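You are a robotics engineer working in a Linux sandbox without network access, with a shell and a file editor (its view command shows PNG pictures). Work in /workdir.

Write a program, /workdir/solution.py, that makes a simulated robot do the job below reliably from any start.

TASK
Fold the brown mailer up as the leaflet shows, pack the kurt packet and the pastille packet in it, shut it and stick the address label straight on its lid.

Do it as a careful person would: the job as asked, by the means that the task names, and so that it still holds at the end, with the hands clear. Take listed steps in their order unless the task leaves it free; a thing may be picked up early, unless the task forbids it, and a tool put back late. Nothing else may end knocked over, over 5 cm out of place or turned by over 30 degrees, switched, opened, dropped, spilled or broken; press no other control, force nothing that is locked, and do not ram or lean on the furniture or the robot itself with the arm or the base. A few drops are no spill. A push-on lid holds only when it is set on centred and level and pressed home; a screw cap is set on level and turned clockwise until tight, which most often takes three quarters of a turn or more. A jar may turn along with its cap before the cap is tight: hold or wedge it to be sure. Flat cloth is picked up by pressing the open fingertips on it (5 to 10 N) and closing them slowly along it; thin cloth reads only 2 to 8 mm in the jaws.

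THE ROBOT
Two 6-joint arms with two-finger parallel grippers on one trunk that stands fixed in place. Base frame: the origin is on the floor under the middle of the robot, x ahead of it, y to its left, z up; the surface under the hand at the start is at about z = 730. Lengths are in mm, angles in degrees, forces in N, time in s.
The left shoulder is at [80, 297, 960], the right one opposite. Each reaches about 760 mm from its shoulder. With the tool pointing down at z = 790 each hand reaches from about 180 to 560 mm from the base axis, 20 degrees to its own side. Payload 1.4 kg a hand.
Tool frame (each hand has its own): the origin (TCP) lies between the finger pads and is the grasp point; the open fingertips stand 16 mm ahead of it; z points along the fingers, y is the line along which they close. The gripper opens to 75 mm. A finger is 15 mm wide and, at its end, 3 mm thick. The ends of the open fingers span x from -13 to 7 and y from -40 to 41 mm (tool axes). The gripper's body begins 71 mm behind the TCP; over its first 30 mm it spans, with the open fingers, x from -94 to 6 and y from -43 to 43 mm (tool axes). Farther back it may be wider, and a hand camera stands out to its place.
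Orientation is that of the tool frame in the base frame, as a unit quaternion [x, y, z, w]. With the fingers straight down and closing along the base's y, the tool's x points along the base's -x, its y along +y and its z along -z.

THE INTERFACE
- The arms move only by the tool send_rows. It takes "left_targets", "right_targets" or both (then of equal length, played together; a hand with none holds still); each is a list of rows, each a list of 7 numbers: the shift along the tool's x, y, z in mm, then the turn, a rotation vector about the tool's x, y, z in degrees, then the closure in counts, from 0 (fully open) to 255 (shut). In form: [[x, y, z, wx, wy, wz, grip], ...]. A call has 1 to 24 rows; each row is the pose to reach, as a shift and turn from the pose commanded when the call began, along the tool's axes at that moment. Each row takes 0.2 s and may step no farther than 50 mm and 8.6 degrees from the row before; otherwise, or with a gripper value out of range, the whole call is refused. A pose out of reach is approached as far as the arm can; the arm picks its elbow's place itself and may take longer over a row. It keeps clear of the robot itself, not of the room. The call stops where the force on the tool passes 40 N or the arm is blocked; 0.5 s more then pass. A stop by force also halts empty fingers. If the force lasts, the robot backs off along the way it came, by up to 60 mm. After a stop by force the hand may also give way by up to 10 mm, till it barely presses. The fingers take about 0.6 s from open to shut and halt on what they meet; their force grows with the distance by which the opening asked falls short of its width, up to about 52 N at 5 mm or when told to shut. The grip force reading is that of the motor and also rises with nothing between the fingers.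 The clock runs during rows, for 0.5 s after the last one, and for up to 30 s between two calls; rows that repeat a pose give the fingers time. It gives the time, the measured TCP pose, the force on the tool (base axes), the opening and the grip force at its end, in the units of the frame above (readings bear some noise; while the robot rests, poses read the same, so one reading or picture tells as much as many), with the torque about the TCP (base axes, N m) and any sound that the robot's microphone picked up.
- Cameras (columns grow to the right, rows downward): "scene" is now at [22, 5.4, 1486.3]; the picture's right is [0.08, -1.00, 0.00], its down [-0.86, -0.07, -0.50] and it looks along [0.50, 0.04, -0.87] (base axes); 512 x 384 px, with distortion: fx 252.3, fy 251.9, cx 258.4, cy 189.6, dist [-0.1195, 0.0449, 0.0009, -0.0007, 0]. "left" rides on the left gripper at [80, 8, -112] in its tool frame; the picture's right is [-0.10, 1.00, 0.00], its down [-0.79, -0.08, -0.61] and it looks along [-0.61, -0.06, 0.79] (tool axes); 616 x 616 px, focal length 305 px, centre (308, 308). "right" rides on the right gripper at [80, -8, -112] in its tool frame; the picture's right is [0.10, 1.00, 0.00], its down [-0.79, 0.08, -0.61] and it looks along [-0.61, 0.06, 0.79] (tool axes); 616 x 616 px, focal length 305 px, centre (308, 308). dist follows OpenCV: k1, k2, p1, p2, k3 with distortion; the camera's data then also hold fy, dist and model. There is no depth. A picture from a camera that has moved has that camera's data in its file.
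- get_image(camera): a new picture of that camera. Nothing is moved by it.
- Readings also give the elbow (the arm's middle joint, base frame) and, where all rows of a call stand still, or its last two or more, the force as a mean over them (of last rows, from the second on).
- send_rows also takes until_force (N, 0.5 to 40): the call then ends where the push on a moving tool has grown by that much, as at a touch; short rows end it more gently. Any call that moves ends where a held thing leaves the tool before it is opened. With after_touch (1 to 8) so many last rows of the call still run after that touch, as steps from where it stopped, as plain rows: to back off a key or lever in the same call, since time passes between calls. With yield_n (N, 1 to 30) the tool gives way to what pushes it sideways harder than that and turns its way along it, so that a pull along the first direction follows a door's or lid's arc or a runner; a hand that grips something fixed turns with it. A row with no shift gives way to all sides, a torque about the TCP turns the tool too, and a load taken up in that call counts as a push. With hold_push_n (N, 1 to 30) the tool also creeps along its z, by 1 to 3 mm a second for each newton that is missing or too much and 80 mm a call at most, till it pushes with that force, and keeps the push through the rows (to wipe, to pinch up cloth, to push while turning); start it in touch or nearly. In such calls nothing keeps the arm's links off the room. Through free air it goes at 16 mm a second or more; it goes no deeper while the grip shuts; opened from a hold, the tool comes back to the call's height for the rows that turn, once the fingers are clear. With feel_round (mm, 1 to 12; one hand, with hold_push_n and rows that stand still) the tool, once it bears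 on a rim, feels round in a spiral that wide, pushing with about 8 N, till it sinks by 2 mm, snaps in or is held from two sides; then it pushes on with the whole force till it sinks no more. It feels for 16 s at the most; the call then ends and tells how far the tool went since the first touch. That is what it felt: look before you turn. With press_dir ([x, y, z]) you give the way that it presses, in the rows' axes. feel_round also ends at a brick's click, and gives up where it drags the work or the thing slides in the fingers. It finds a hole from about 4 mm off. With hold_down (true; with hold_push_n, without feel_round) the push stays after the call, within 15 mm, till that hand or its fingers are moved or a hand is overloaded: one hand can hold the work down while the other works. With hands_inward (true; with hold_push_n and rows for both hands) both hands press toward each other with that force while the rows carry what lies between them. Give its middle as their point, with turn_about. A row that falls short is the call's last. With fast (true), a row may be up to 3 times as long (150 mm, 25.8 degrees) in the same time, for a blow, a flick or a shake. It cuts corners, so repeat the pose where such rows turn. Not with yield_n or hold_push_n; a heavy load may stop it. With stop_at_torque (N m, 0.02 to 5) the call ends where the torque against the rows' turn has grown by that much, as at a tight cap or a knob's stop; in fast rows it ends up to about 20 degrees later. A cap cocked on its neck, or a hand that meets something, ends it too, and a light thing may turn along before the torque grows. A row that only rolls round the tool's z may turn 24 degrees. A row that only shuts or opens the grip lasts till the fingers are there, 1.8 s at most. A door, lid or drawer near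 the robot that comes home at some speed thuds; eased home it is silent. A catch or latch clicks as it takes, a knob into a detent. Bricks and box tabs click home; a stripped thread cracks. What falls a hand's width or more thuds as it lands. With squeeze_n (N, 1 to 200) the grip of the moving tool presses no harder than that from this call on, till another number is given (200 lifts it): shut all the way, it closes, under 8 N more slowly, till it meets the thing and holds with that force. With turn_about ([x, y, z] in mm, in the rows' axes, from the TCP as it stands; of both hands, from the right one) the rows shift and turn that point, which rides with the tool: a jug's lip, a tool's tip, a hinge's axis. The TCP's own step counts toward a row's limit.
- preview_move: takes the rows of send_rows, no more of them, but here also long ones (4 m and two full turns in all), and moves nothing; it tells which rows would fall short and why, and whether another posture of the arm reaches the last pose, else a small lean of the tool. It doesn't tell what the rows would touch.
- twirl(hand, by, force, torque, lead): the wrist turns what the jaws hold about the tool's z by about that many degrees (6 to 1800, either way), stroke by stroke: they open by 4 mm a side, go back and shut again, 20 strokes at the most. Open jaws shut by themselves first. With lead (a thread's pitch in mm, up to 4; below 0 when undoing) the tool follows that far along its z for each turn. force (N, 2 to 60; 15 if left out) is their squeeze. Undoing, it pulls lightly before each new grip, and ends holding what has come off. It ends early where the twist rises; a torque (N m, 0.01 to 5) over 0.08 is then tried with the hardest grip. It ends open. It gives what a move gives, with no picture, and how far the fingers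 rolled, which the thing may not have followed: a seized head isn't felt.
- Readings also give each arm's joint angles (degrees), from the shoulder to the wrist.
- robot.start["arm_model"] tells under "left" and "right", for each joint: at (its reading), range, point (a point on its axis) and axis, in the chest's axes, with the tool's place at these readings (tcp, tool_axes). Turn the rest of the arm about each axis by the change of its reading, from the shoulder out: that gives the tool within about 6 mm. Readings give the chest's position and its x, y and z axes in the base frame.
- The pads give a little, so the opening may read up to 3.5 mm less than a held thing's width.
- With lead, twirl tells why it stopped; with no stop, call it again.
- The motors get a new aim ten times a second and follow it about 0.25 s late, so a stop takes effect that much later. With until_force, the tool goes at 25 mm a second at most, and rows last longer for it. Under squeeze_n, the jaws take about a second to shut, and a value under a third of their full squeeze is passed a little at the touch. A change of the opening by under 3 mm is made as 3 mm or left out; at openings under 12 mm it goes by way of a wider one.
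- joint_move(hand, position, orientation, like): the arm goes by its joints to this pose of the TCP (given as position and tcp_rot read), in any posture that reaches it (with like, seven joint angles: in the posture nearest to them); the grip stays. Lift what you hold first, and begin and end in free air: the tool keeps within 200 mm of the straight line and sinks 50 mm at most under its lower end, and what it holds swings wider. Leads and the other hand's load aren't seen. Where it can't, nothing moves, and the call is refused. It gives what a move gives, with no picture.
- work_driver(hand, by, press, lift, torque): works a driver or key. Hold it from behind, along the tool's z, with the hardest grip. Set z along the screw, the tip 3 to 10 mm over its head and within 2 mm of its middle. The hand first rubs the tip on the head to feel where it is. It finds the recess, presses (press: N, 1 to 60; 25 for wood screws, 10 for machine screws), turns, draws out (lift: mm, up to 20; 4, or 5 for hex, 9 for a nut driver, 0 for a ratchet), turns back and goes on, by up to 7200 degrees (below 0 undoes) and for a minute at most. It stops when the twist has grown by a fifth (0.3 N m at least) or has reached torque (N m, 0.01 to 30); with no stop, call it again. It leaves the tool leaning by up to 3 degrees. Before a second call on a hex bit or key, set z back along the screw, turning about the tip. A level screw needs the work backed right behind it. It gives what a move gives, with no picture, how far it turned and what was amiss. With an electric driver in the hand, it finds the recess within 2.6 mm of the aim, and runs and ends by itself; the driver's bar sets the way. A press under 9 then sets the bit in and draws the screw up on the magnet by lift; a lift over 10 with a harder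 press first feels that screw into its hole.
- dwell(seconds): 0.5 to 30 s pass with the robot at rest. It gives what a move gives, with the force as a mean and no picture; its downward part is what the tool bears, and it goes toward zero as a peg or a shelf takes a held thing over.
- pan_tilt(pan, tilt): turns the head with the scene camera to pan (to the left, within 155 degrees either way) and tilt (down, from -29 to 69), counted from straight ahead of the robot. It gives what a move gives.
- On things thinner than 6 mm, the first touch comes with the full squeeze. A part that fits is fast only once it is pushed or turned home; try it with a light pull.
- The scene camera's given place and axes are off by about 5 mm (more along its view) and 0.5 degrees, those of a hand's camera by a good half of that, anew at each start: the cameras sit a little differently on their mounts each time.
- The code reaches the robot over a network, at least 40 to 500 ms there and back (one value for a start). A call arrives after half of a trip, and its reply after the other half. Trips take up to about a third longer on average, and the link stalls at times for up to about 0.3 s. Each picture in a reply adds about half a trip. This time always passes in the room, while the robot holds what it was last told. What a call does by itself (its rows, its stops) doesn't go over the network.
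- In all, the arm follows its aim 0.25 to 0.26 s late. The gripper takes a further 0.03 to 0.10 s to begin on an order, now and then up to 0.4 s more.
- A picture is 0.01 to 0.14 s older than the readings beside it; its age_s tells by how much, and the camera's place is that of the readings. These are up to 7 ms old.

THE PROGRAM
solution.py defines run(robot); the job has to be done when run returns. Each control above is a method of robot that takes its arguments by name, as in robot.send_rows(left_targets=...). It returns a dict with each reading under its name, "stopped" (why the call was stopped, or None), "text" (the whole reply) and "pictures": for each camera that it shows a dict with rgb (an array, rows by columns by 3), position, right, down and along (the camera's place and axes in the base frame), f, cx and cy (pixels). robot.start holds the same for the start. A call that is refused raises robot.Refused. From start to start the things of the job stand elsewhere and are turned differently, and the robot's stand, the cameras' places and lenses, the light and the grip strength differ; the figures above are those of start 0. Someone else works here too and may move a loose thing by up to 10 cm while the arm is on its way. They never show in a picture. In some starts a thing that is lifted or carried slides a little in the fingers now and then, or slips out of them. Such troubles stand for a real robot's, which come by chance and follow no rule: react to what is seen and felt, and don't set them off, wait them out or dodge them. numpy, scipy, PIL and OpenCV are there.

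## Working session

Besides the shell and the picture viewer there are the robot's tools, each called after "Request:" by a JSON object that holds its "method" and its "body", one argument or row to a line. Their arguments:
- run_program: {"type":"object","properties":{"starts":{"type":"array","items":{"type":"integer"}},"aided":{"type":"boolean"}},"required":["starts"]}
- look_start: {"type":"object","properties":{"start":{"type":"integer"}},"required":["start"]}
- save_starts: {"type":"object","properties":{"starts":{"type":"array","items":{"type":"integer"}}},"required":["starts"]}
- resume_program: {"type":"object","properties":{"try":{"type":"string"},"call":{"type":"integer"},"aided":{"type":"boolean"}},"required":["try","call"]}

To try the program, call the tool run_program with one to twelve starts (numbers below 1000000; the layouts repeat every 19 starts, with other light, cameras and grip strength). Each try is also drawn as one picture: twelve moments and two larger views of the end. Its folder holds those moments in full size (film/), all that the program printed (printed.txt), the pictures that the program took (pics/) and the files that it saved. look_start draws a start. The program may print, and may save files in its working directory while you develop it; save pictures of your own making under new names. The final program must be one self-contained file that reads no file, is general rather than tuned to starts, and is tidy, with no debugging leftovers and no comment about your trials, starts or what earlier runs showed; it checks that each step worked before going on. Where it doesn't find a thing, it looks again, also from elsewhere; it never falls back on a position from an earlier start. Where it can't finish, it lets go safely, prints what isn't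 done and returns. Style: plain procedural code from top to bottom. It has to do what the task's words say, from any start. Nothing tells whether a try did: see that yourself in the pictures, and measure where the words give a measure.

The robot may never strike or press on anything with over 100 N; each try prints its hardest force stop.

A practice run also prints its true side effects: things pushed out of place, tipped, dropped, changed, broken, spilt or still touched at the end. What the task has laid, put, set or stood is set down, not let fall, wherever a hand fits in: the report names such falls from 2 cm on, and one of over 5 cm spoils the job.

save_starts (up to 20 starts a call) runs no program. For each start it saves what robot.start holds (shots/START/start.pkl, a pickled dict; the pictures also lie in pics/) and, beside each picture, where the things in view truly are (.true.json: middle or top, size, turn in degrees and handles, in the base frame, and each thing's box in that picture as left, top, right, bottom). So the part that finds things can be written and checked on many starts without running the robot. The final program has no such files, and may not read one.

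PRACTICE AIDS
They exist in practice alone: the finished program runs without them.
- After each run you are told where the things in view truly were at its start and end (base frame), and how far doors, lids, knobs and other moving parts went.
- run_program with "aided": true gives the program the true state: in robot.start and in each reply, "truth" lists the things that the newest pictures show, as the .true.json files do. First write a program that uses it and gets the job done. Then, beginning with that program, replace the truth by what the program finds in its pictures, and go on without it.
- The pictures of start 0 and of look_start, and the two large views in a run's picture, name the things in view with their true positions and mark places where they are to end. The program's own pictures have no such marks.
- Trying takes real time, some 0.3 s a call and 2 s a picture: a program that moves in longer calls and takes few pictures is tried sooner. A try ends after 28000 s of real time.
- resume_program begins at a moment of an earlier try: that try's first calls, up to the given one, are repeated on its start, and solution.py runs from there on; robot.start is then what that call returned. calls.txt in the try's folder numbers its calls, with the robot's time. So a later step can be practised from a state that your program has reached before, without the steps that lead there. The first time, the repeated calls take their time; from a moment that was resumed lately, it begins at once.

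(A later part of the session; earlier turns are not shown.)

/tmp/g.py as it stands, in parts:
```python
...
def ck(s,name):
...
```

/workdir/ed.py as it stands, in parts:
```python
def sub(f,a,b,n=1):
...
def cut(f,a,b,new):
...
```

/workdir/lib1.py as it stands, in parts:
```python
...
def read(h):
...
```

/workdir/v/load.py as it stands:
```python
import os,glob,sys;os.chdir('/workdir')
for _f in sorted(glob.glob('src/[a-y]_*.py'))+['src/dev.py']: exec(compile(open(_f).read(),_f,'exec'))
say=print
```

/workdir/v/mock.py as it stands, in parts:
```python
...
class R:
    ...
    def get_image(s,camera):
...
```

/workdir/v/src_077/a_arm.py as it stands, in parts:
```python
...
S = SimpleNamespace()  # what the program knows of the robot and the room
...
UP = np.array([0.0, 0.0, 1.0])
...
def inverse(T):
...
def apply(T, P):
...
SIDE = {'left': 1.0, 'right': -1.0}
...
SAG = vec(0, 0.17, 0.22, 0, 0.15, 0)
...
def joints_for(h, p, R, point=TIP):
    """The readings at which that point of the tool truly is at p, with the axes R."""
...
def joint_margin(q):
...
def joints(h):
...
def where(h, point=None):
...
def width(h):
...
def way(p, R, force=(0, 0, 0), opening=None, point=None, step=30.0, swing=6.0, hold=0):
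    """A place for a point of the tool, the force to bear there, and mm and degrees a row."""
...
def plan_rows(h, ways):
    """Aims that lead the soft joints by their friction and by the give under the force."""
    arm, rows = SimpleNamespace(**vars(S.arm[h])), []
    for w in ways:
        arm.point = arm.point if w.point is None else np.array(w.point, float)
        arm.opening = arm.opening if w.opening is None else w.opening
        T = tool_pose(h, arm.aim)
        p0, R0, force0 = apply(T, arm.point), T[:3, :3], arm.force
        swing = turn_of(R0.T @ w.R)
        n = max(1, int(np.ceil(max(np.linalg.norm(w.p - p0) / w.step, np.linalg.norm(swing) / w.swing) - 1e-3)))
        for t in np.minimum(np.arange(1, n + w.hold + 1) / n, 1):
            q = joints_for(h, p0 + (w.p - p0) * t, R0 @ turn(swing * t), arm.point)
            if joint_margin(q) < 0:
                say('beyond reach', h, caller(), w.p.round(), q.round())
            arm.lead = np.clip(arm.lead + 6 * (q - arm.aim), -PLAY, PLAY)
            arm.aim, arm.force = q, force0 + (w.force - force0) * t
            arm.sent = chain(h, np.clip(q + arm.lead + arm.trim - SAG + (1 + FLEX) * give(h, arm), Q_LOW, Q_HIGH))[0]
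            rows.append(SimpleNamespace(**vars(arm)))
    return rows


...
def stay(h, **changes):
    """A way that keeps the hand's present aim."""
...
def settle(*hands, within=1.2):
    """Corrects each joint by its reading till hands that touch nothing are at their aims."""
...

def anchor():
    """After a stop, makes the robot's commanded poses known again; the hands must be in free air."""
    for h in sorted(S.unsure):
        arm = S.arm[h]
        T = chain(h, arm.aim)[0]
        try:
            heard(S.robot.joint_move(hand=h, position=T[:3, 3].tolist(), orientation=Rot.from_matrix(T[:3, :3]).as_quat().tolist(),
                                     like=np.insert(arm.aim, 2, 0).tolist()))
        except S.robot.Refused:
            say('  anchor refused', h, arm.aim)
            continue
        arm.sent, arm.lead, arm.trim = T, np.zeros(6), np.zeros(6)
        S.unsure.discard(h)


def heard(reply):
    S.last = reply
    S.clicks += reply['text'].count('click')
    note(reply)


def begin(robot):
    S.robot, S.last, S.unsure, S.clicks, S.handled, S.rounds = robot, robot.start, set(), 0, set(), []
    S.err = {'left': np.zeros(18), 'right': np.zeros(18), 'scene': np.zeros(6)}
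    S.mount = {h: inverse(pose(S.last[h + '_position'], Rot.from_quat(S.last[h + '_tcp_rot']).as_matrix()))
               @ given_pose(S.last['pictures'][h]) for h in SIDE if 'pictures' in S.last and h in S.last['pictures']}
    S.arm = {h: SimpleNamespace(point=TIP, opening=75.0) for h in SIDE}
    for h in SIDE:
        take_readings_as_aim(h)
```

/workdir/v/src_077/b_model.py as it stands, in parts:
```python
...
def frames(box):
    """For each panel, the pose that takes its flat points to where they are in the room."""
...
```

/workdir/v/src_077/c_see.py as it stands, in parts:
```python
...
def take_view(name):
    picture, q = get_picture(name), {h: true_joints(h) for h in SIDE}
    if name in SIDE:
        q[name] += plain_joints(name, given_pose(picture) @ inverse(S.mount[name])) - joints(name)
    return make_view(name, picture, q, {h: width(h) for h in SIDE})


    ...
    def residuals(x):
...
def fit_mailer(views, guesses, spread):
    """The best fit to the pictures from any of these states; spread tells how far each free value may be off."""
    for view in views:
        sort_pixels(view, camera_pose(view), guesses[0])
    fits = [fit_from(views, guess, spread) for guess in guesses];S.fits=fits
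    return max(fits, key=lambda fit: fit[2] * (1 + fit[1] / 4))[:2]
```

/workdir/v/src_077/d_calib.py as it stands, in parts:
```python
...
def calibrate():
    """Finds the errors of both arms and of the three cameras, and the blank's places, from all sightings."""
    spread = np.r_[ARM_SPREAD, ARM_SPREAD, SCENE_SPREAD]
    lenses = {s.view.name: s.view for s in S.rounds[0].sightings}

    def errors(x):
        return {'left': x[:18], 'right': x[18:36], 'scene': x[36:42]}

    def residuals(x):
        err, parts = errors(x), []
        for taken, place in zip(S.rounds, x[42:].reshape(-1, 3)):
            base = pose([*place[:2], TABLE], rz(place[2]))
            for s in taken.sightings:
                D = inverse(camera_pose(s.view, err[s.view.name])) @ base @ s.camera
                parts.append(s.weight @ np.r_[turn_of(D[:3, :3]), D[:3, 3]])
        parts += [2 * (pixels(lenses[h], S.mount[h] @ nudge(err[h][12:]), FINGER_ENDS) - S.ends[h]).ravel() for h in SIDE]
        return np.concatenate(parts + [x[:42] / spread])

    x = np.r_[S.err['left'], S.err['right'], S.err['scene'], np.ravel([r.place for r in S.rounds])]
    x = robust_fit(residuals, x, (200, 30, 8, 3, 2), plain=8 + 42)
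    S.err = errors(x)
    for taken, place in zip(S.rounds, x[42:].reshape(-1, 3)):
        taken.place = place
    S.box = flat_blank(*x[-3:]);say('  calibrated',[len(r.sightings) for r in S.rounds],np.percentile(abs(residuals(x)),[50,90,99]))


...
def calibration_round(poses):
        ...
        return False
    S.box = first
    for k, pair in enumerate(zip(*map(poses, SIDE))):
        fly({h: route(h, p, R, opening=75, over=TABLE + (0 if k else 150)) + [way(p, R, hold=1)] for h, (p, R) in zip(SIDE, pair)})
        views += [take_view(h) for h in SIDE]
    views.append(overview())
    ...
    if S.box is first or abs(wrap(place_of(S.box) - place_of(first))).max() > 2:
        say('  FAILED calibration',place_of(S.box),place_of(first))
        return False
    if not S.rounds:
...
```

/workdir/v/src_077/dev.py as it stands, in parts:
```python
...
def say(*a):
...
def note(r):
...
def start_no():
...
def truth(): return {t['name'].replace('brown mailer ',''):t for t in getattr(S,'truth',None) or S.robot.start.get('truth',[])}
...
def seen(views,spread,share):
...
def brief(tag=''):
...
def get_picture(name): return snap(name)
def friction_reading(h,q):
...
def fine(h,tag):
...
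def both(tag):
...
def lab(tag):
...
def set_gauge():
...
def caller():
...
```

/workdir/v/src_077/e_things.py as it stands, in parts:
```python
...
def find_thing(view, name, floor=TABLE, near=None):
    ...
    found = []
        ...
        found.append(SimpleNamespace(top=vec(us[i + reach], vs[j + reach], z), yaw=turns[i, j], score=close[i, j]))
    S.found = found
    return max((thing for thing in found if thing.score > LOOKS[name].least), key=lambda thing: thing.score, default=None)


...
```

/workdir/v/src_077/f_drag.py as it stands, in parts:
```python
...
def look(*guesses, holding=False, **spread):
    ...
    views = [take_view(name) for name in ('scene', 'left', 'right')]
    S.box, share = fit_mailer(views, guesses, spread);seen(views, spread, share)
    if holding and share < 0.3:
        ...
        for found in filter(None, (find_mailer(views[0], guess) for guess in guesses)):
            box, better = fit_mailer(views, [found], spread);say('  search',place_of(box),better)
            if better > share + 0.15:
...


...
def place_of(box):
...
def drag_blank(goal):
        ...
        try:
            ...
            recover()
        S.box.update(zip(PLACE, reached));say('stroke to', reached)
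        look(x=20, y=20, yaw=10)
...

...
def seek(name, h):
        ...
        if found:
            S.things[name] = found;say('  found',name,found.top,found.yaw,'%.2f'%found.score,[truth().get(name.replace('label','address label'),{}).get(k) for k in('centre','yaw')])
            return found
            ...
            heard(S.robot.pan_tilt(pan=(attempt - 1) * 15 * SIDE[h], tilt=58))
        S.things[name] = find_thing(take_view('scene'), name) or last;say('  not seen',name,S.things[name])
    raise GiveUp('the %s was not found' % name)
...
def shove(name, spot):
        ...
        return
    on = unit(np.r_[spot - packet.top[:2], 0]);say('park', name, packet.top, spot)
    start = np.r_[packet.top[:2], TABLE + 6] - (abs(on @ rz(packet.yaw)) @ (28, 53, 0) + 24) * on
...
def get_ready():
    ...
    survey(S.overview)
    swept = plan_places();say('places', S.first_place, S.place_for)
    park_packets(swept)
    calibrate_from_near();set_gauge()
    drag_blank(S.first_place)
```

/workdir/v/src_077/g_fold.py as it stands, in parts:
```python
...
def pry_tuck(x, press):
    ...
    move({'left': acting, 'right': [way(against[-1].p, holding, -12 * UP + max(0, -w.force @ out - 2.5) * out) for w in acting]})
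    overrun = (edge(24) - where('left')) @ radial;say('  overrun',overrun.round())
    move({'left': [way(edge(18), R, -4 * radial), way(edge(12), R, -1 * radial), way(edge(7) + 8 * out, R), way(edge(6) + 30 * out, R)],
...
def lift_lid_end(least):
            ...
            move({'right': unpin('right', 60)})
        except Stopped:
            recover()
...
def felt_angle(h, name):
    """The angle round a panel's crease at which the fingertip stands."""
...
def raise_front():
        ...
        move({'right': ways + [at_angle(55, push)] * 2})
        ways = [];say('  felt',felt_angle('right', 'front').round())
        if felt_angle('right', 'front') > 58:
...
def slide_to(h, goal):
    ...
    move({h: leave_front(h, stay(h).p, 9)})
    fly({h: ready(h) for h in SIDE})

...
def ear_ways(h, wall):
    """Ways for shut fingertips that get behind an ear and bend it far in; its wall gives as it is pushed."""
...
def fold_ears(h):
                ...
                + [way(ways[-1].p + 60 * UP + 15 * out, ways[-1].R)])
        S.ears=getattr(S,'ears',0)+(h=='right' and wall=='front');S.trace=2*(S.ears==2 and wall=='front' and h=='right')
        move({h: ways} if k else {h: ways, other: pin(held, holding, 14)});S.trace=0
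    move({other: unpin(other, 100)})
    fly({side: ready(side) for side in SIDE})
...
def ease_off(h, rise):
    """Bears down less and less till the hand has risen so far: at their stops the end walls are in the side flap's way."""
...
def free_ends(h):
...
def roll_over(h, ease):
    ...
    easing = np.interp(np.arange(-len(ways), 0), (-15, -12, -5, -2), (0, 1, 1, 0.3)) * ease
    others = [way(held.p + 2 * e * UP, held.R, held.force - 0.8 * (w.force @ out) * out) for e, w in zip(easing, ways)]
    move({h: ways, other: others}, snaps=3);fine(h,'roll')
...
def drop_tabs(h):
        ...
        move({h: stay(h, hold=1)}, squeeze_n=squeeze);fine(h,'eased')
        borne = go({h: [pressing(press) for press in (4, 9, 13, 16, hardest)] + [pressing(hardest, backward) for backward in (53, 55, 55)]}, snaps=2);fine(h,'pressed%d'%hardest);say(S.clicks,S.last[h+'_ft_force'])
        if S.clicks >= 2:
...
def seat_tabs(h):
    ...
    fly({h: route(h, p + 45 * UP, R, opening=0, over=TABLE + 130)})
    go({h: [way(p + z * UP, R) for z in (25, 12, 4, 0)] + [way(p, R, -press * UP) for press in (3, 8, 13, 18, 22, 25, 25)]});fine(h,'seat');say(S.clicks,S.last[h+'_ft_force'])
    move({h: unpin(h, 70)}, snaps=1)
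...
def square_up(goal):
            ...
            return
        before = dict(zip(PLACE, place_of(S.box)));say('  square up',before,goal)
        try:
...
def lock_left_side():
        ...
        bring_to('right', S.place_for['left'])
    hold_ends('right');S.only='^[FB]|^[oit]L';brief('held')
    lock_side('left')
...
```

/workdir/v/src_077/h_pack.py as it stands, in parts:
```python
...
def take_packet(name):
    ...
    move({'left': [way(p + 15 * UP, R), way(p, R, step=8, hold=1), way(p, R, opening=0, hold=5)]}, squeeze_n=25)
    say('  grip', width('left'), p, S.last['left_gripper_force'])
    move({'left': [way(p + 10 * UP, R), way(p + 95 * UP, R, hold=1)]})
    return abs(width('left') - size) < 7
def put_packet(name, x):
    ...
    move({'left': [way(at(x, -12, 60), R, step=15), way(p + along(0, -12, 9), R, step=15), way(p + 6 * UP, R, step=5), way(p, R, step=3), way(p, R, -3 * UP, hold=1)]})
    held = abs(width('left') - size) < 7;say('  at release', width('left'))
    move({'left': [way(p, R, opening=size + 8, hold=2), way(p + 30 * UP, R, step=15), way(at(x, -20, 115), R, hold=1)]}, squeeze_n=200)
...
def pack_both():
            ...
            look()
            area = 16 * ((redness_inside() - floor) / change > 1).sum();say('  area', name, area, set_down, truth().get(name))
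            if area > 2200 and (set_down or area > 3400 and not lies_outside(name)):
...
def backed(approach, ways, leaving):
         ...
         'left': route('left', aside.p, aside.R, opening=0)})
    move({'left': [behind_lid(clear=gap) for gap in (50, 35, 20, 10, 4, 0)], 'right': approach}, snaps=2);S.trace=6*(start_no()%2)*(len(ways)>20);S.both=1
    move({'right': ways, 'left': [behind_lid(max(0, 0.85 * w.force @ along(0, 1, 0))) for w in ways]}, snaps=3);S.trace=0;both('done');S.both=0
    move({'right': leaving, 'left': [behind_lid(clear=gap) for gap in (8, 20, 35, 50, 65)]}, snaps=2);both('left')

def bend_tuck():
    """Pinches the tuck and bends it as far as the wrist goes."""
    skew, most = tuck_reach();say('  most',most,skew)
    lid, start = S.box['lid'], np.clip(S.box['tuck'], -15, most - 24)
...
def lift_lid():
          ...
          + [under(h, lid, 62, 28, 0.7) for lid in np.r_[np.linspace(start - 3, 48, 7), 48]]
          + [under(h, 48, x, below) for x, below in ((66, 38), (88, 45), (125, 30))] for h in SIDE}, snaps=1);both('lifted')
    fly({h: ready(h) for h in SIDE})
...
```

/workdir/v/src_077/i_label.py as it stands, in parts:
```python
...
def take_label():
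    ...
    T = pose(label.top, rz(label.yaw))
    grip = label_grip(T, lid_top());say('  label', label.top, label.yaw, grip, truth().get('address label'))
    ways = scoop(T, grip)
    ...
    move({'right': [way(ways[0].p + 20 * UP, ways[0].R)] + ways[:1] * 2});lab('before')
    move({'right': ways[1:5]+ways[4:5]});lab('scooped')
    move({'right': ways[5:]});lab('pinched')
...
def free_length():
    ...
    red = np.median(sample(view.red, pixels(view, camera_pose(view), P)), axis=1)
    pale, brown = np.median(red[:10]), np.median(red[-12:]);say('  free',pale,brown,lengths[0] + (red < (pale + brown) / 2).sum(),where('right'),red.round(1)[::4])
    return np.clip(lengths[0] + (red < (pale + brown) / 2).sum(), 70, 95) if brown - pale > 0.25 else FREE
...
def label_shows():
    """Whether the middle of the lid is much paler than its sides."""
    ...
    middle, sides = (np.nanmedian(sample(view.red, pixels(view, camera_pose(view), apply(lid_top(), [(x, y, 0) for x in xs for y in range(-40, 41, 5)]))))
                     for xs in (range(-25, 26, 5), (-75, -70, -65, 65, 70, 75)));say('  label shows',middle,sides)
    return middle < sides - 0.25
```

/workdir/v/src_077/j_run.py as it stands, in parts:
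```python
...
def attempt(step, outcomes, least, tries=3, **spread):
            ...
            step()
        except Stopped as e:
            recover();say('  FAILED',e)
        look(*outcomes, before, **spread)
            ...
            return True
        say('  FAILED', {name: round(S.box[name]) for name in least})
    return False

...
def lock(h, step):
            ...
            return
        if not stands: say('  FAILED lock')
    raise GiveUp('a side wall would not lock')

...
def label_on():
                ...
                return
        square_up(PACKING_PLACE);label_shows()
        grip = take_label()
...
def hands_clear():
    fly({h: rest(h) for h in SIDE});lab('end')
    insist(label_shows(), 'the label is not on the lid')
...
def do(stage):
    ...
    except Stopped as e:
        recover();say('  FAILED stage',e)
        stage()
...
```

```bash
cd /workdir; for s in 316 284 323 326 330; do echo "== $s"; grep -n -B2 -A2 "fold_ears STOP" runs/077_start$s/trace.txt | cut -c1-210; grep -E "stopped in row" runs/077_start$s/log.txt | cut -c1-330; done; ls runs/077_start316 | head -30; head -5 runs/077_start316/calls.txt | cut -c1-300
```

```text
== 316
93-326.0 fold_ears L -126,-36,102 o2,7,4 f1,-1,-3 w0 R -15,-12,5 o-1,-1,-1 f2,-1,18 w0 box 436,-4,731,-89,0 F52 feL86
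94-328.6 fold_ears L -165,109,33 o-2,-3,-2 f0,1,2 w0 box 436,-4,731,-89,0 
95:330.4 fold_ears STOP L -139,102,4 o0,0,0 f1,-12,3 w0 box 436,-4,731,-89,0 beL1
96-333.3 recover L -201,108,124 o-1,4,-6 f1,0,-3 w20 R 26,-25,129 o-1,-2,-1 f-1,-1,-3 w20 box 434,-7,732,-88,0 B40
97-336.2 look L -199,103,119 o1,-2,-11 f-2,17,-1 w20 R 27,-26,128 o0,-3,-2 f0,-2,-2 w20 box 434,-7,732,-88,0 
  TEXT 330.4 ['stopped in row 6 (left hand): the force on the tool passed its limit at 40 N (the readings are from after the stop); the commanded pose is now the measured one']
  TEXT 476.2 ['stopped in row 7 (left hand): the force on the tool passed its limit at 45 N (the readings are from after the stop); the commanded pose is now the measured one']
== 284
96-390.1 fold_ears L -129,-41,100 o1,6,2 f1,-1,-4 w0 R -16,-16,2 o1,-3,-3 f-1,1,18 w0 box 442,-35,731,-92,0 F52 feL86
97-393.0 fold_ears L -166,109,37 o1,0,2 f-1,-7,2 w0 box 442,-35,731,-92,0 
98:394.9 fold_ears STOP L -146,99,11 o0,0,0 f1,-12,3 w0 box 445,-38,732,-94,0 beL3
99-398.1 recover L -217,87,121 o-1,3,-9 f0,0,-4 w20 R 18,-24,130 o0,0,0 f-1,-1,-4 w20 box 441,-46,732,-94,0 B42 beL1
100-401.7 look L -214,80,117 o2,-4,-13 f-2,12,-1 w20 R 18,-24,129 o0,0,-1 f-2,3,0 w20 box 441,-46,732,-94,0 
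  TEXT 76.5 ['stopped in row 19 (right hand): the force on the tool passed its limit at 40 N (the readings are from after the stop); the commanded pose is now the measured one']
  TEXT 394.9 ['stopped in row 6 (right hand): the force on the tool passed its limit at 40 N (the readings are from after the stop); the commanded pose is now the measured one']
== 323
83-277.2 fold_ears L -127,-36,101 o2,5,3 f2,-1,-3 w0 R -20,-13,4 o-6,-4,-1 f-1,1,18 w0 box 443,-28,731,-88,0 F52 feL86 feR85
84-279.9 fold_ears L -166,110,36 o-2,-5,1 f1,1,2 w0 box 443,-28,731,-88,0 
85:281.5 fold_ears STOP L -133,110,14 o0,0,0 f0,-13,4 w0 box 443,-29,731,-88,0 B42 beL1
86-284.1 recover L -198,111,117 o-4,4,-13 f1,0,-4 w19 R 19,-22,127 o-4,1,-3 f-1,-2,-3 w19 box 442,-30,731,-88,0 
87-286.7 look L -195,105,117 o-1,-2,-13 f-1,17,-1 w19 R 21,-25,126 o-1,-1,-4 f-3,4,0 w19 box 442,-30,731,-88,0 
88-290.9 fold_ears L -159,109,36 o5,-4,1 f-1,1,3 w0 R -12,-18,23 o2,-9,-4 f-1,1,3 w0 box 442,-30,731,-88,0 
89:292.6 fold_ears STOP L -125,102,4 o0,0,0 f0,-12,2 w0 R -14,-11,4 o0,0,0 f1,0,2 w0 box 442,-30,731,-87,0 B45 beL7
90-295.4 recover L -185,109,123 o2,3,-7 f1,-1,-4 w19 R 26,-20,133 o-2,2,3 f-2,-1,-3 w19 box 440,-33,731,-86,0 B46 beL1
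91-298.0 look L -186,103,116 o1,-3,-14 f0,14,-2 w19 R 26,-21,132 o-2,1,2 f1,-2,0 w19 box 440,-33,731,-86,0 
  TEXT 281.5 ['stopped in row 6 (right hand): the force on the tool passed its limit at 40 N (the readings are from after the stop); the commanded pose is now the measured one']
  TEXT 292.6 ['stopped in row 6 (left hand): the force on the tool passed its limit at 40 N (the readings are from after the stop); the commanded pose is now the measured one']
  TEXT 376.4 ['stopped in row 4 (left hand): the held thing left the tool; the commanded pose is now the measured one']
== 326
81-285.2 fold_ears L -127,-35,102 o2,7,4 f1,-1,-3 w0 R -16,-10,5 o-1,-1,-1 f0,0,19 w0 box 439,-29,731,-88,0 F52 feL86
82-287.9 fold_ears L -168,111,36 o-3,-2,1 f0,1,2 w0 box 439,-29,731,-88,0 
83:289.6 fold_ears STOP L -139,117,19 o0,0,0 f0,-10,3 w0 box 439,-30,731,-88,0 B37 beL1 beR85
84-292.2 recover L -202,113,115 o-1,0,-15 f1,1,-4 w20 R 24,-19,128 o-1,2,-2 f-1,0,-4 w20 box 438,-32,732,-88,0 B38 tR0
85-295.0 look L -200,111,117 o0,-2,-13 f-2,14,-2 w20 R 26,-22,127 o1,-2,-3 f-1,-1,-1 w20 box 438,-32,732,-88,0 
86-299.3 fold_ears L -165,106,33 o1,-5,-2 f0,1,2 w0 R -13,-18,23 o2,-9,-4 f0,1,2 w0 box 438,-32,732,-88,0 
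87:301.1 fold_ears STOP L -141,92,4 o0,0,0 f0,-7,2 w0 R -17,-11,5 o0,0,0 f1,-1,1 w0 box 437,-36,731,-91,0 B39 beL6
88-303.9 recover L -209,97,126 o1,3,-4 f0,1,-4 w20 R 16,-13,131 o-2,1,1 f-1,-1,-4 w20 box 431,-46,731,-90,0 B40 beL4 oR37
89-306.7 look L -209,93,123 o1,-1,-7 f-2,10,-1 w20 R 16,-14,130 o-2,0,0 f-1,3,0 w20 box 431,-46,731,-90,0 
  TEXT 289.6 ['stopped in row 6 (right hand): the force on the tool passed its limit at 40 N (the readings are from after the stop); the commanded pose is now the measured one']
  TEXT 301.1 ['stopped in row 6 (left hand): the force on the tool passed its limit at 40 N (the readings are from after the stop); the commanded pose is now the measured one']
  TEXT 419.6 ['heard: click, click', 'stopped in row 9 (left hand): the arm was blocked; the commanded pose is now the measured one']
  TEXT 422.1 ['stopped in row 7 (left hand): the arm was blocked (hand on something outside); the commanded pose is now the measured one']
== 330
65-236.0 fold_ears R 129,-45,101 o-2,3,3 f-1,-2,-4 w0 L 19,-16,4 o1,-3,-1 f-1,0,18 w0 box 443,72,731,-89,0 F51 feR86
66-238.7 fold_ears R 169,107,35 o0,-1,0 f-1,1,2 w0 box 443,72,731,-89,0 
67:240.4 fold_ears STOP R 141,93,8 o0,0,0 f2,-14,3 w0 box 443,75,731,-88,0 beR7
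68-243.2 recover L -15,-22,131 o2,0,1 f1,-1,-4 w20 R 208,95,122 o-1,2,-8 f-1,0,-4 w20 box 438,83,731,-88,0 B46 beR1
69-246.0 look L -15,-22,130 o1,0,0 f2,0,1 w20 R 209,89,118 o-1,-3,-12 f0,5,-3 w20 box 438,83,731,-88,0 
--
89-308.4 fold_ears L -127,-37,101 o3,6,3 f1,-1,-5 w0 R -18,-12,4 o-3,-2,-2 f0,2,16 w0 box 443,-20,731,-88,0 F53 feL86
90-311.2 fold_ears L -167,111,34 o-2,-2,-1 f0,3,2 w0 box 443,-20,731,-88,0 
91:312.9 fold_ears STOP L -138,93,5 o0,0,0 f0,-13,2 w0 box 444,-22,731,-90,0 beL8
92-315.8 recover L -206,97,124 o1,4,-6 f1,0,-4 w20 R 18,-21,128 o-2,-1,-2 f0,0,-4 w20 box 439,-31,732,-90,0 B43 beL3 beR85
93-318.5 look L -206,92,122 o1,-2,-8 f-1,13,0 w20 R 19,-22,127 o-1,-2,-3 f-1,0,-1 w20 box 439,-31,732,-90,0 
  TEXT 240.4 ['stopped in row 6 (right hand): the force on the tool passed its limit at 40 N (the readings are from after the stop); the commanded pose is now the measured one']
  TEXT 312.9 ['stopped in row 6 (left hand): the force on the tool passed its limit at 40 N (the readings are from after the stop); the commanded pose is now the measured one']
  TEXT 515.8 ['stopped in row 5 (left hand): the held thing left the tool; the commanded pose is now the measured one']
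calls.txt
film
film.png
lab_end.pkl
lab_laid.pkl
lab_left go.pkl
lab_over.pkl
lab_peeled.pkl
lab_pinched.pkl
log.txt
look01.jpg
look01.pkl
look02.jpg
look02.pkl
look03.jpg
look03.pkl
look04.jpg
look04.pkl
look05.jpg
look05.pkl
look06.jpg
look06.pkl
look07.jpg
look07.pkl
look08.jpg
look08.pkl
look09.jpg
look09.pkl
look10.jpg
look10.pkl
1 2.7 s send_rows
2 2.8 s get_image
3 6.4 s send_rows
4 6.6 s get_image
5 6.8 s get_image
```

```bash
cd /workdir; for r in 070 071 072 073 074 075 076 077; do echo $r $(ls -d runs/${r}_start* 2>/dev/null | wc -l) $(grep -l "fold_ears STOP" runs/${r}_start*/trace.txt 2>/dev/null | sed -E 's/.*start([0-9]+).*/\1/'); done; diff v/src_074/g_fold.py v/src_077/g_fold.py | head -80
```

```text
070 12
071 12
072 1
073 1
074 12 251 254 264
075 12 280 284 286 288 290 295
076 12 279 312
077 12 284 316 323 326 330
263c263
<         R = slanted(out, np.interp(a, (20, 90), (45, 30)), np.interp(a, (20, 110), (5, 15) if back else (14, 8)))
---
>         R = slanted(out, np.interp(a, (20, 90), (45, 30)), np.interp(a, (-40, 20, 110), (5, 5, 15) if back else (7, 14, 8)))
291a292,304
> def side_edge(h):
>     return ACROSS[h] * 229.3, -10
> 
> 
> def side_ways(h):
>     """Ways for a finger that lies under a side flap: they bend the flap upright, ease it back and leave it."""
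>     under, out = stay(h), outward(h + ' outer')
>     ways = [way(under.p, under.R, opening=w, point=finger(under.R, out, w)) for w in (68, 61, 54, 47, 40, 40, 40, 40)]
>     for a, push in ((14, 1), (22, 1.7), *((a, 2) for a in range(32, 93, 10)), (98, 2), (98, 2), (85, 1), (70, 0.3), (55, 0), (40, 0), (28, 0)):
>         ways.append(way(swung(h + ' outer', side_edge(h), a, 0.83, 1.5), under.R, push * (cos(a) * UP - sin(a) * out)))
>     return ways + [way(ways[-1].p + 50 * out + 15 * UP, under.R), way(ways[-1].p + 60 * out + 80 * UP, under.R)]
> 
> 
294,295c307,308
<     other, outer, edge, out = OTHER[h], h + ' outer', (ACROSS[h] * 229.3, -10), outward(h + ' outer')
<     take_front(other, {h: beside(h, outer, edge, 28)})
---
>     other, outer = OTHER[h], h + ' outer'
>     take_front(other, {h: beside(h, outer, side_edge(h), 28)})
299,304c312
<     under = stay(h)
<     ways = [way(under.p, under.R, opening=w, point=finger(under.R, out, w)) for w in (68, 61, 54, 47, 40, 40, 40, 40)]
<     for a, push in ((14, 1), (22, 1.7), *((a, 2) for a in range(32, 93, 10)), (98, 2), (98, 2), (85, 1), (70, 0.3), (55, 0), (40, 0), (28, 0)):
<         ways.append(way(swung(outer, edge, a, 0.83, 1.5), under.R, push * (cos(a) * UP - sin(a) * out)))
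<     move({h: ways + [way(ways[-1].p + 50 * out + 15 * UP, under.R), way(ways[-1].p + 60 * out + 80 * UP, under.R)],
<           other: [way(p + z * UP, R) for z in (24, 12, 6, 3, 0)] + [way(p, R, -press * UP) for press in (2, 5, 8)]})
---
>     move({h: side_ways(h), other: [way(p + z * UP, R) for z in (24, 12, 6, 3, 0)] + [way(p, R, -press * UP) for press in (2, 5, 8)]})
313c321
<     def on_ear(back, press=0.0, skew=0.0, above=0.0, **more):
---
>     def on_ear(back, press=0.0, above=0.0, **more):
315,316c323,324
<         skew *= min(1, 2 * share)
<         p = on_panel(name, (ACROSS[h] * 146, 97, CARD / 2), **{'back': back, name: 88 + skew})
---
>         skew = min(5, 10 * share)
>         p = on_panel(name, (ACROSS[h] * 146, 100.5, CARD / 2), **{'back': back, name: 88 + skew})
322a331,332
>     pushed_back = (where(other) - stay(other).p) @ outward('back')
>     S.box.update(zip(PLACE[:2], at(0, np.clip(pushed_back - 4, -2, 9), 0)))
325,330c335
<     ways, angles = [on_ear(start, 4)], np.linspace(start, 92, 8)
<     for skew in (5, 9, -4):
<         move({h: ways + [on_ear(a, 8, skew) for a in angles] + [on_ear(92, 10, skew, hold=2)]}, snaps=1);say('  ends',skew,where(h)[2]-stay(h).p[2]);fine(other,'ends')
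<         if where(h)[2] > stay(h).p[2] + 0.5:
<             break
<         ways, angles = [on_ear(a, press, skew) for a, press in ((88, 5), (78, 2), (68, 2), (64, 3))], (64, 64, 72, 79, 86, 92)
---
>     move({h: [on_ear(start, 4)] + [on_ear(a, 8) for a in np.linspace(start, 92, 8)] + [on_ear(92, 10, hold=2)]}, snaps=1);say('  ends',pushed_back.round(),where(h)[2]-stay(h).p[2]);fine(other,'ends')
332a338
>     ease_off(h, 2.6)
335a342,356
> def ease_off(h, rise):
>     """Bears down less and less till the hand has risen so far: at their stops the end walls are in the side flap's way."""
>     held, low = stay(h), where(h)[2]
>     for share in np.arange(0.8, -0.1, -0.05):
>         move({h: way(np.r_[held.p[:2], low + rise], held.R, share * held.force)})
>         if where(h)[2] > low + rise:
>             break
>     say('  eased off',share,where(h)[2]-low);fine(OTHER[h],'off')
> 
> 
> def free_ends(h):
>     held = stay(h)
>     move({h: [way(held.p, held.R), way(held.p, held.R, opening=30, hold=2)]})
> 
> 
341c362
<         first, y = min(0.75 * bend, 90), np.interp(bend, (110, 160), (10, 28))
---
>         first, y = min(0.75 * bend, 90), np.interp(bend, (110, 160), (16, 43))
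363,364c384,385
<     easing = np.interp(np.arange(-len(ways), 0), (-15, -12), (0, 1)) * ease
<     others = [way(held.p + 6 * e * UP, held.R, held.force * (1 - e) - 0.8 * (w.force @ out) * out) for e, w in zip(easing, ways)]
```

```bash
cd /workdir; cat /tmp/g.py | head -30; cat > /tmp/ear.py <<'E'
exec(open('/tmp/g.py').read().split("if __name__")[0])
import glob
for st in (316,284,323,326,330,315,310,308,333,338):
    try: ck(st,'shift')
    except Exception as e: print(st,e);continue
    h='left'
    W=ear_ways(h,'back')
    print(st,place_of(S.box),'B',round(S.box['back']),' | '.join('%s q3 %.0f q4 %.0f f%.0f'%(apply(inverse(frames(S.box)['base']),w.p).round().astype(int),*joints_for(h,w.p,w.R)[2:4],friction_reading(h,joints_for(h,w.p,w.R))) for w in W[:4]))
E
python3 /tmp/ear.py
```

```text
exec(open('/workdir/v/load.py').read())
def ck(s,name):
    d=sorted(glob.glob('runs/*start%d'%s))[-1];t=[l.split()[2] for l in open(d+'/log.txt') if l.startswith('CHECKPOINT '+name)][0]
    vars(S).update(pickle.load(open('ck/%d_%.1f.pkl'%(s,float(t)),'rb')))
def nominal(h,arm):
    q=plain_joints(h,arm.sent);return balls(h,q-droop(q),arm.opening,np.zeros(18))
if __name__=='__main__':
  for s in(264,251,253,254,255,256,258,259,267,271,276):
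    out=[]
    for h,name in(('left','shift'),('right','carry')):
        ck(s,name);o=outward(h+' outer');W=ear_ways(h,'front');first,R,aside=W[0].p,W[0].R,45*o+12*outward('front')
        ways=route(h,first+aside+25*UP,R,opening=0,over=TABLE+120)+[way(first+aside+4*UP,R,hold=1),way(first+aside-25*o+2*UP,R)]+W[:5]
        rows=plan_rows(h,ways)[-12:]
        out.append('%s x%.0f '%(h[0],S.box['x'])+' '.join('%d/%d'%(gap_to_stand(h,balls(h,a.aim,0)),gap_to_stand(h,nominal(h,a))) for a in rows[1:10]))
    print(s,*out,sep='  ')
316 [440.3  -5.2 -89.2] B 41 [-121   99   10] q3 60 q4 38 f24 | [-127   94   10] q3 63 q4 38 f23 | [-131   88   12] q3 66 q4 37 f22 | [-134   80   21] q3 70 q4 36 f20
284 [439.6 -33.1 -92.1] B 40 [-121   99   10] q3 46 q4 46 f34 | [-127   94   10] q3 49 q4 44 f31 | [-131   89   11] q3 53 q4 43 f28 | [-134   80   21] q3 59 q4 42 f25
323 [444.3 -30.7 -88.9] B 39 [-121   99   10] q3 59 q4 36 f25 | [-127   94   10] q3 61 q4 35 f24 | [-131   89   11] q3 64 q4 34 f22 | [-134   80   20] q3 69 q4 33 f21
326 [441.1 -30.5 -88.9] B 39 [-121   99   10] q3 68 q4 28 f21 | [-127   94   10] q3 70 q4 28 f20 | [-131   89   11] q3 72 q4 27 f19 | [-134   80   21] q3 76 q4 26 f19
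330 [438.4 -28.2 -88.9] B 40 [-121   99   10] q3 59 q4 37 f24 | [-127   94   10] q3 62 q4 36 f23 | [-131   89   11] q3 65 q4 35 f22 | [-134   80   21] q3 69 q4 34 f21
315 [438.  -29.9 -88.8] B 42 [-120   99   10] q3 58 q4 38 f25 | [-127   94   10] q3 61 q4 37 f24 | [-131   88   12] q3 64 q4 36 f22 | [-134   79   22] q3 69 q4 35 f21
310 [438.7 -25.9 -88.4] B 41 [-121   99   10] q3 62 q4 33 f23 | [-127   94   10] q3 65 q4 33 f22 | [-131   89   11] q3 68 q4 32 f21 | [-134   80   21] q3 72 q4 31 f20
308 [435.6 -26.9 -88.7] B 41 [-121   99   10] q3 62 q4 35 f23 | [-127   94   10] q3 65 q4 35 f22 | [-131   88   12] q3 68 q4 34 f21 | [-134   80   21] q3 72 q4 33 f20
333 [436.   72.7 -88.9] B 39 [-121   99   10] q3 63 q4 43 f23 | [-127   94   10] q3 64 q4 43 f22 | [-131   89   11] q3 67 q4 42 f21 | [-134   80   21] q3 71 q4 42 f20
338 [443.  -29.9 -88.9] B 48 [-120   99   10] q3 57 q4 37 f26 | [-127   94   10] q3 60 q4 36 f24 | [-131   87   15] q3 64 q4 35 f22 | [-134   78   23] q3 69 q4 33 f21
```

```bash
cd /workdir; for r in 074 075 076 077; do for d in runs/${r}_start*; do echo "$d $(grep -c 'FAILED lock' $d/log.txt) $(grep -E 'GAVE' $d/log.txt | cut -c1-60) | $(grep -E ' roll l' $d/log.txt | sed -E 's/ tab x.*//; s/ +roll l t[0-9.]+//' | head -3 | tr '\n' ';')"; done; done | cut -c1-200
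```

```text
runs/074_start251 0  |  o90.0 t70.5 i109.6 F88.0 B88.0;
runs/074_start253 0 GAVE UP the mailer would not slide into place 840.1 None |  o90.3 t69.9 i110.1 F88.0 B88.0;
runs/074_start254 0  |  o90.3 t68.8 i111.2 F88.0 B88.0;
runs/074_start255 0  |  o90.0 t65.0 i114.8 F91.2 B88.0;
runs/074_start256 0  |  o90.3 t80.8 i99.6 F88.0 B88.0;
runs/074_start258 0  |  o90.3 t69.9 i110.2 F88.0 B88.0;
runs/074_start259 0  |  o90.0 t75.1 i105.2 F88.0 B88.0;
runs/074_start262 0 GAVE UP an arm met something on its way 392.3 None | 
runs/074_start264 0 GAVE UP an ear stays out 347.6 None | 
runs/074_start267 5 GAVE UP a side wall would not lock 545.4 None |  o90.5 t56.3 i123.0 F89.5 B88.0; o89.8 t17.3 i111.0 F88.0 B88.0; o74.4 t32.2 i58.1 F68.3 B46.5;
runs/074_start271 0 GAVE UP the mailer would not slide into place 829.5 None |  o90.3 t71.5 i108.7 F85.7 B88.0;
runs/074_start276 5 GAVE UP a side wall would not lock 642.6 None |  o90.2 t68.5 i111.6 F90.6 B88.0;
runs/075_start279 0 GAVE UP the lid would not shut 740.3 None |  o90.2 t80.1 i100.3 F88.0 B86.4;
runs/075_start280 0 GAVE UP the lid would not shut 818.8 None |  o90.1 t71.0 i109.1 F88.0 B88.0;
runs/075_start281 0  |  o90.0 t75.3 i105.0 F88.0 B88.0;
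runs/075_start282 0 GAVE UP the lid would not shut 720.9 None |  o90.0 t78.9 i101.5 F88.0 B88.0;
runs/075_start283 2 GAVE UP the mailer is not where or as it should be 524.0 Non |  o90.1 t62.1 i117.5 F88.0 B88.0; o89.5 t20.7 i110.3 F88.0 B75.3; o90.4 t31.3 i64.9 F69.9 B88.0;
runs/075_start284 0 GAVE UP the lid would not shut 857.3 None |  o90.0 t70.9 i109.2 F88.0 B88.0;
runs/075_start285 0 GAVE UP the lid would not shut 698.8 None |  o90.1 t70.3 i109.8 F88.0 B88.0;
runs/075_start286 0 GAVE UP the lid would not shut 718.2 None |  o90.1 t71.5 i108.7 F88.0 B88.0;
runs/075_start287 0  |  o90.1 t74.3 i106.0 F88.0 B88.0;
runs/075_start288 0  |  o90.3 t76.3 i104.0 F88.0 B88.0;
runs/075_start290 0  |  o90.2 t69.7 i110.4 F91.2 B88.0;
runs/075_start295 7 GAVE UP a side wall would not lock 743.5 None |  o90.0 t70.8 i109.4 F87.6 B88.0; o89.9 t71.0 i109.1 F84.8 B88.0;
runs/076_start279 0  |  o90.1 t74.6 i105.7 F88.1 B88.0;
runs/076_start283 0  |  o90.1 t72.5 i107.7 F88.0 B88.0;
runs/076_start284 0  |  o90.0 t75.3 i105.0 F88.0 B88.0;
runs/076_start285 0  |  o90.2 t70.9 i109.2 F88.0 B88.0;
runs/076_start295 0  |  o90.2 t70.7 i109.4 F88.0 B88.0;
runs/076_start308 0  |  o90.3 t76.6 i103.7 F88.0 B88.0;
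runs/076_start310 0 GAVE UP the mailer is not where or as it should be 630.3 Non |  o90.1 t63.3 i116.4 F88.0 B88.0;
runs/076_start311 0  |  o90.1 t76.1 i104.3 F88.0 B88.0;
runs/076_start312 0  |  o89.9 t71.8 i108.4 F88.0 B87.1;
runs/076_start313 0  |  o90.2 t69.7 i110.4 F88.0 B88.0;
runs/076_start315 7 GAVE UP a side wall would not lock 745.8 None |  o90.4 t10.3 i7.0 F88.0 B91.3; o88.5 t3.6 i6.3 F88.0 B91.3;
runs/076_start316 0 GAVE UP the flat mailer was not found 250.3 None | 
runs/077_start284 1  |  o90.6 t26.7 i48.2 F88.0 B88.0; o90.4 t56.0 i123.3 F88.0 B88.0;
runs/077_start308 0  |  o89.9 t52.6 i118.6 F88.0 B88.0;
runs/077_start310 0  |  o90.3 t70.0 i110.1 F88.0 B88.0;
runs/077_start315 0  |  o90.3 t70.4 i109.7 F88.0 B88.0;
runs/077_start316 1  |  o90.9 t9.4 i103.6 F88.0 B88.0; o90.4 t56.8 i122.6 F88.0 B82.9;
runs/077_start323 0  |  o90.0 t67.9 i112.0 F88.0 B88.0;
runs/077_start324 0  |  o90.3 t69.8 i110.3 F88.0 B88.0;
runs/077_start325 6 GAVE UP a side wall would not lock 712.3 None |  o12.0 t13.8 i0.4 F88.0 B88.0; o13.8 t13.4 i-1.2 F67.3 B88.0; o59.8 t134.6 i-68.5 F88.0 B88.0;
runs/077_start326 0  |  o90.4 t55.5 i122.2 F88.0 B88.0;
runs/077_start330 0  |  o90.2 t69.8 i110.3 F88.0 B88.0;
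runs/077_start333 6 GAVE UP a side wall would not lock 708.1 None |  o89.6 t19.3 i110.0 F88.0 B88.0; o83.6 t32.4 i59.2 F88.0 B88.0; o91.4 t29.6 i58.7 F88.0 B88.0;
runs/077_start338 0  |  o90.2 t74.2 i106.1 F88.0 B88.0;
```

```bash
cd /workdir; cat ed.py; grep -n "settle(\|\.trim\|S\.slip\|take_readings_as_aim\|def touching\|S\.overview" src/[a-j]_*.py | cut -c1-140; cat v/mock.py | head -90; cat mocks.sh; cat v/load.py
```

```text
def sub(f,a,b,n=1):
    s=open(f).read();assert s.count(a)>=1,('missing',f,a[:60]);assert n!=1 or s.count(a)==1,('many',f,a[:60]);open(f,'w').write(s.replace(a,b))
def cut(f,a,b,new):
    s=open(f).read();i=s.index(a);j=s.index(b,i+1) if b else len(s);open(f,'w').write(s[:i]+new+s[j:])
src/a_arm.py:273:def take_readings_as_aim(h):
src/a_arm.py:275:    arm.aim, arm.lead, arm.trim, arm.force = joints(h), np.zeros(6), np.zeros(6), np.zeros(3)
src/a_arm.py:301:            arm.sent = chain(h, np.clip(q + arm.lead + arm.trim - SAG + (1 + FLEX) * give(h, arm), Q_LOW, Q_HIGH))[0]
src/a_arm.py:337:                take_readings_as_aim(h)
src/a_arm.py:388:def settle(*hands, within=1.2):
src/a_arm.py:397:            arm.trim = arm.trim + np.clip(miss, -1, 1) * short
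src/a_arm.py:414:        arm.sent, arm.lead, arm.trim = T, np.zeros(6), np.zeros(6)
src/a_arm.py:431:        take_readings_as_aim(h)
src/d_calib.py:172:    S.overview = views[-1]
src/f_drag.py:34:def touching(p, R):
src/f_drag.py:309:    S.things = {name: find_thing(S.overview, name) for name in LOOKS}
src/f_drag.py:313:    survey(S.overview)
# smoke test: runs solution.py against an ideal robot that shows stale pictures; catches crashes only
import sys,pickle,numpy as np,os,copy
start=sys.argv[1];t0=float(sys.argv[2]) if len(sys.argv)>2 else 0
os.makedirs(f'/tmp/mock_start{start}',exist_ok=True);os.chdir(f'/tmp/mock_start{start}');os.system('rm -f log.txt')
G={};exec(compile(open('/workdir/solution.py').read(),'solution.py','exec'),G);S=G['S']
class R:
    class Refused(Exception): pass
    def __init__(s):
        s.start=pickle.load(open(f'/workdir/shots/{int(start)%19}/start.pkl','rb'));s.start['time_s']=t0;s.start.setdefault('truth',[]);s.t=t0;s.n=0;s.pics=0;s.T=None
    def reply(s):
        r=dict(s.start);r.update(text='click click',stopped=None,time_s=round(s.t,1));s.n+=1
        for h,T in s.T.items():
            r[h+'_joint angles']=np.insert(G['plain_joints'](h,T),2,0).tolist();r[h+'_gripper_width']=s.w[h]
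        return r
    def init(s):
        if s.T is None: s.T={h:S.arm[h].sent for h in G['SIDE']};s.w={h:S.arm[h].opening for h in G['SIDE']}
    def send_rows(s,left_targets=None,right_targets=None,**o):
        s.init()
        for h,rows in(('left',left_targets),('right',right_targets)):
            if rows:
                assert len(rows)<=24;r=np.array(rows[-1],float);s.T[h]=s.T[h]@G['pose'](r[:3],G['turn'](r[3:6]));s.w[h]=max(51 if o.get('squeeze_n')==25 or (s.w[h]==51 and r[6]==255) else 7,75*(1-r[6]/255));n=len(rows)
        s.t+=.2*n+.7;return s.reply()
    def get_image(s,camera):
        s.init();s.t+=.15;s.pics+=1;p=overview_picture() if OV and camera=='scene' else dict(s.start['pictures'][camera])
        if camera!='scene':
            C=s.T[camera]@S.mount[camera];p.update(position=C[:3,3],right=C[:3,0],down=C[:3,1],along=C[:3,2])
        return {'pictures':{camera:p}}
    def joint_move(s,**k): s.t+=1.2;return s.reply()
    def dwell(s,seconds): s.init();s.t+=seconds;return s.reply()
    def pan_tilt(s,**k): s.t+=1;return s.reply()
OUT=eval(os.environ.get('OUT','[]'))
def fit(views,guesses,spread):
    b=dict(guesses[0])
    if b['lid']==76 and OUT: b.update(lid=OUT.pop(),tuck=52)
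    if spread.get('x')==20: b.update({n:b[n]+.9*G['wrap'](g-b[n]) for n,g in zip(G['PLACE'],S.first_place)} if np.abs(G['wrap'](G['place_of'](b)-S.first_place)).max()<40 else {})
    return b,1.0
G['fit_mailer']=fit
LAY=pickle.load(open('/workdir/v/layouts.pkl','rb'))[int(start)%19]
import glob,json
from PIL import Image
OV=[f for f in sorted(glob.glob('/workdir/runs/06[3-9]_start*/pics/002_scene.png')) if int(f.split('start')[1].split('/')[0])%19==int(start)%19]
def overview_picture():
    j=json.load(open(OV[-1][:-4]+'.json'));j=j.get('camera',j);return {**{k:np.array(v) if isinstance(v,list) else v for k,v in j.items()},'rgb':np.array(Image.open(OV[-1]).convert('RGB'))}
def cal(poses):
    if not getattr(S,'box',None): S.box=G['flat_blank'](*LAY['brown mailer']['centre'][:2],LAY['brown mailer']['yaw'])
    S.overview=G['overview']()
    for k,pair in enumerate(zip(*map(poses,G['SIDE']))): G['fly']({h:G['route'](h,p,R,opening=75,over=730+(0 if k else 150))+[G['way'](p,R,hold=1)] for h,(p,R) in zip(G['SIDE'],pair)})
    G['overview']();return True
G['calibration_round']=cal
import itertools;cnt=itertools.count()
G['redness_inside']=lambda:np.full(900,(0,-1,1)[min(next(cnt),2)])
G['label_shows']=lambda:True
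G['true_box']=lambda:dict(S.box)
_ft=G['find_thing']
def ft(view,name,floor=730,near=None):
    if name in getattr(S,'things',{}) and S.things[name]: return S.things[name]
    t=pickle.load(open('/workdir/v/layouts.pkl','rb'))[int(start)%19][name.replace('label','address label')]
    return G['SimpleNamespace'](top=np.r_[t['centre'][:2],730+G['LOOKS'][name].height],yaw=t['yaw'],score=1)
G['find_thing']=ft
G['truth']=lambda _t=G['truth']:{**{n:{'centre':[0,0,0],'yaw':0} for n in G['PACKETS']},**_t()}  # clicks
G['checkpoint']=lambda name:G['say']('GRAZE ---- done',name,S.last['time_s'])
r=R();G['run'](r);print('mock ok: %.0f s, %d calls, %d pictures'%(r.t-t0,r.n,r.pics));os.system('grep -aE "beyond|GAVE|GRAZE" log.txt | head -%s'%os.environ.get('N',8))
cd /workdir; for s in $*; do echo $s; done | xargs -P2 -I{} sh -c 'N=400 python3 v/mock.py {} > /tmp/mock_{}.txt 2>&1'
for s in $*; do echo "== $s $(grep -a places /tmp/mock_start$s/log.txt | sed 's/array//g')"; awk '/GAVE|arms|stand$|Error|File|feeder/ || (/friction/ && $6>36 && $4=="move")' /tmp/mock_$s.txt | head -10; done
import os,glob,sys;os.chdir('/workdir')
for _f in sorted(glob.glob('src/[a-y]_*.py'))+['src/dev.py']: exec(compile(open(_f).read(),_f,'exec'))
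say=print
```

```bash
cd /workdir; diff -r src v/src_077 && echo same; cat > /tmp/clean.py <<'E'
from ed import *
import re
A,C,D,E_,F,G,H,I,J=['src/%s.py'%n for n in 'a_arm c_see d_calib e_things f_drag g_fold h_pack i_label j_run'.split()]
# a_arm
sub(A,"""            if joint_margin(q) < 0:
                say('beyond reach', h, caller(), w.p.round(), q.round())
""","")
cut(A,'def settle(','def anchor(','')
sub(A,"arm.aim, arm.lead, arm.trim, arm.force = joints(h), np.zeros(6), np.zeros(6), np.zeros(3)","arm.aim, arm.lead, arm.force = joints(h), np.zeros(6), np.zeros(3)")
sub(A,"q + arm.lead + arm.trim - SAG","q + arm.lead - SAG")
sub(A,"            say('  anchor refused', h, arm.aim)\n","")
sub(A,"arm.sent, arm.lead, arm.trim = T, np.zeros(6), np.zeros(6)","arm.sent, arm.lead = T, np.zeros(6)")
sub(A,"    note(reply)\n","")
sub(A," for h in SIDE if 'pictures' in S.last and h in S.last['pictures']}"," for h in SIDE}")
# c_see
sub(C,"picture, q = get_picture(name), {h","picture, q = S.robot.get_image(camera=name)['pictures'][name], {h")
sub(C,";S.fits=fits","")
# d_calib
sub(D,";say('  calibrated',[len(r.sightings) for r in S.rounds],np.percentile(abs(residuals(x)),[50,90,99]))","")
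sub(D,"        say('  FAILED calibration',place_of(S.box),place_of(first))\n","")
sub(E_,"    S.found = found\n","")
# f_drag
sub(F,";seen(views, spread, share)","",2)
sub(F,";say('  search',place_of(box),better)","")
sub(F,";say('stroke to', reached)","")
sub(F,""";say('  found',name,found.top,found.yaw,'%.2f'%found.score,[truth().get(name.replace('label','address label'),{}).get(k) for k in('centre','yaw')])""","")
sub(F,";say('  not seen',name,S.things[name])","")
sub(F,";say('park', name, packet.top, spot)","")
sub(F,";say('places', S.first_place, S.place_for)","")
sub(F,";set_gauge()","")
# g_fold
sub(G,";say('  overrun',overrun.round())","")
sub(G,";say('  felt',felt_angle('right', 'front').round())","")
sub(G,"        S.ears=getattr(S,'ears',0)+(h=='right' and wall=='front');S.trace=2*(S.ears==2 and wall=='front' and h=='right')\n","")
sub(G,";S.trace=0\n","\n")
sub(G,";say('  ends',pushed_back.round(),where(h)[2]-stay(h).p[2]);fine(other,'ends')","")
sub(G,"    ease_off(h, 2.6)\n","")
cut(G,'def ease_off(','def free_ends(','')
sub(G,"way(held.p + 2 * e * UP, held.R, held.force - 0.8","way(held.p + 6 * e * UP, held.R, held.force * (1 - e) - 0.8")
s=open(G).read()
s=s.replace(";fine(h,'pressed%d'%hardest);say(S.clicks,S.last[h+'_ft_force'])","").replace(";fine(h,'seat');say(S.clicks,S.last[h+'_ft_force'])","")
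s=re.sub(r";fine\(h,'[a-z ]+'\)","",s)
open(G,'w').write(s)
sub(G,";say('  square up',before,goal)","")
sub(G,";S.only='^[FB]|^[oit]L';brief('held')","")
# h_pack
sub(H,"    say('  grip', width('left'), p, S.last['left_gripper_force'])\n","")
sub(H,";say('  at release', width('left'))","")
sub(H,";say('  area', name, area, set_down, truth().get(name))","")
sub(H,";S.trace=6*(start_no()%2)*(len(ways)>20);S.both=1","")
sub(H,";S.trace=0;both('done');S.both=0","")
sub(H,";both('left')","")
sub(H,";say('  most',most,skew)","")
sub(H,";both('lifted')","")
# i_label
sub(I,";say('  label', label.top, label.yaw, grip, truth().get('address label'))","")
s=open(I).read();s=re.sub(r";lab\('[a-z ]+'\)","",s);open(I,'w').write(s)
sub(I,"ways[1:5]+ways[4:5]","ways[1:5] + ways[4:5]")
sub(I,";say('  free',pale,brown,lengths[0] + (red < (pale + brown) / 2).sum(),where('right'),red.round(1)[::4])","")
sub(I,";say('  label shows',middle,sides)","")
# j_run
sub(J,"except Stopped as e:","except Stopped:",3)
sub(J,";say('  FAILED',e)","",2)
sub(J,"        say('  FAILED', {name: round(S.box[name]) for name in least})\n","")
sub(J,"        if not stands: say('  FAILED lock')\n","")
sub(J,";label_shows()","")
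sub(J,";lab('end')","")
sub(J,";say('  FAILED stage',e)","")
E
PYTHONPATH=. python3 /tmp/clean.py; grep -n ";[a-zA-Z]" src/[a-j]_*.py | cut -c1-150; grep -nE "\bsay\b|truth|fine\(|both\(|lab\(|S\.trace|start_no" src/[a-j]_*.py | cut -c1-150; grep -n "easing" v/src_076/g_fold.py
```

```text
same
src/f_drag.py:156:            if all(room_for_both({h: (T[i], pressing_tool(h, T[i])) for h, T in tracks.items()}) > 0 for i in (0, n // 2, n - 1)):
src/f_drag.py:162:def room_for_both(poses):
src/h_pack.py:56:def pack_both():
3:# ---------------------------------------------------------------- creasing
373:    easing = np.interp(np.arange(-len(ways), 0), (-15, -12, -5, -2), (0, 1, 1, 0.3)) * ease
374:    others = [way(held.p + 6 * e * UP, held.R, held.force * (1 - e) - 0.8 * (w.force @ out) * out) for e, w in zip(easing, ways)]
```

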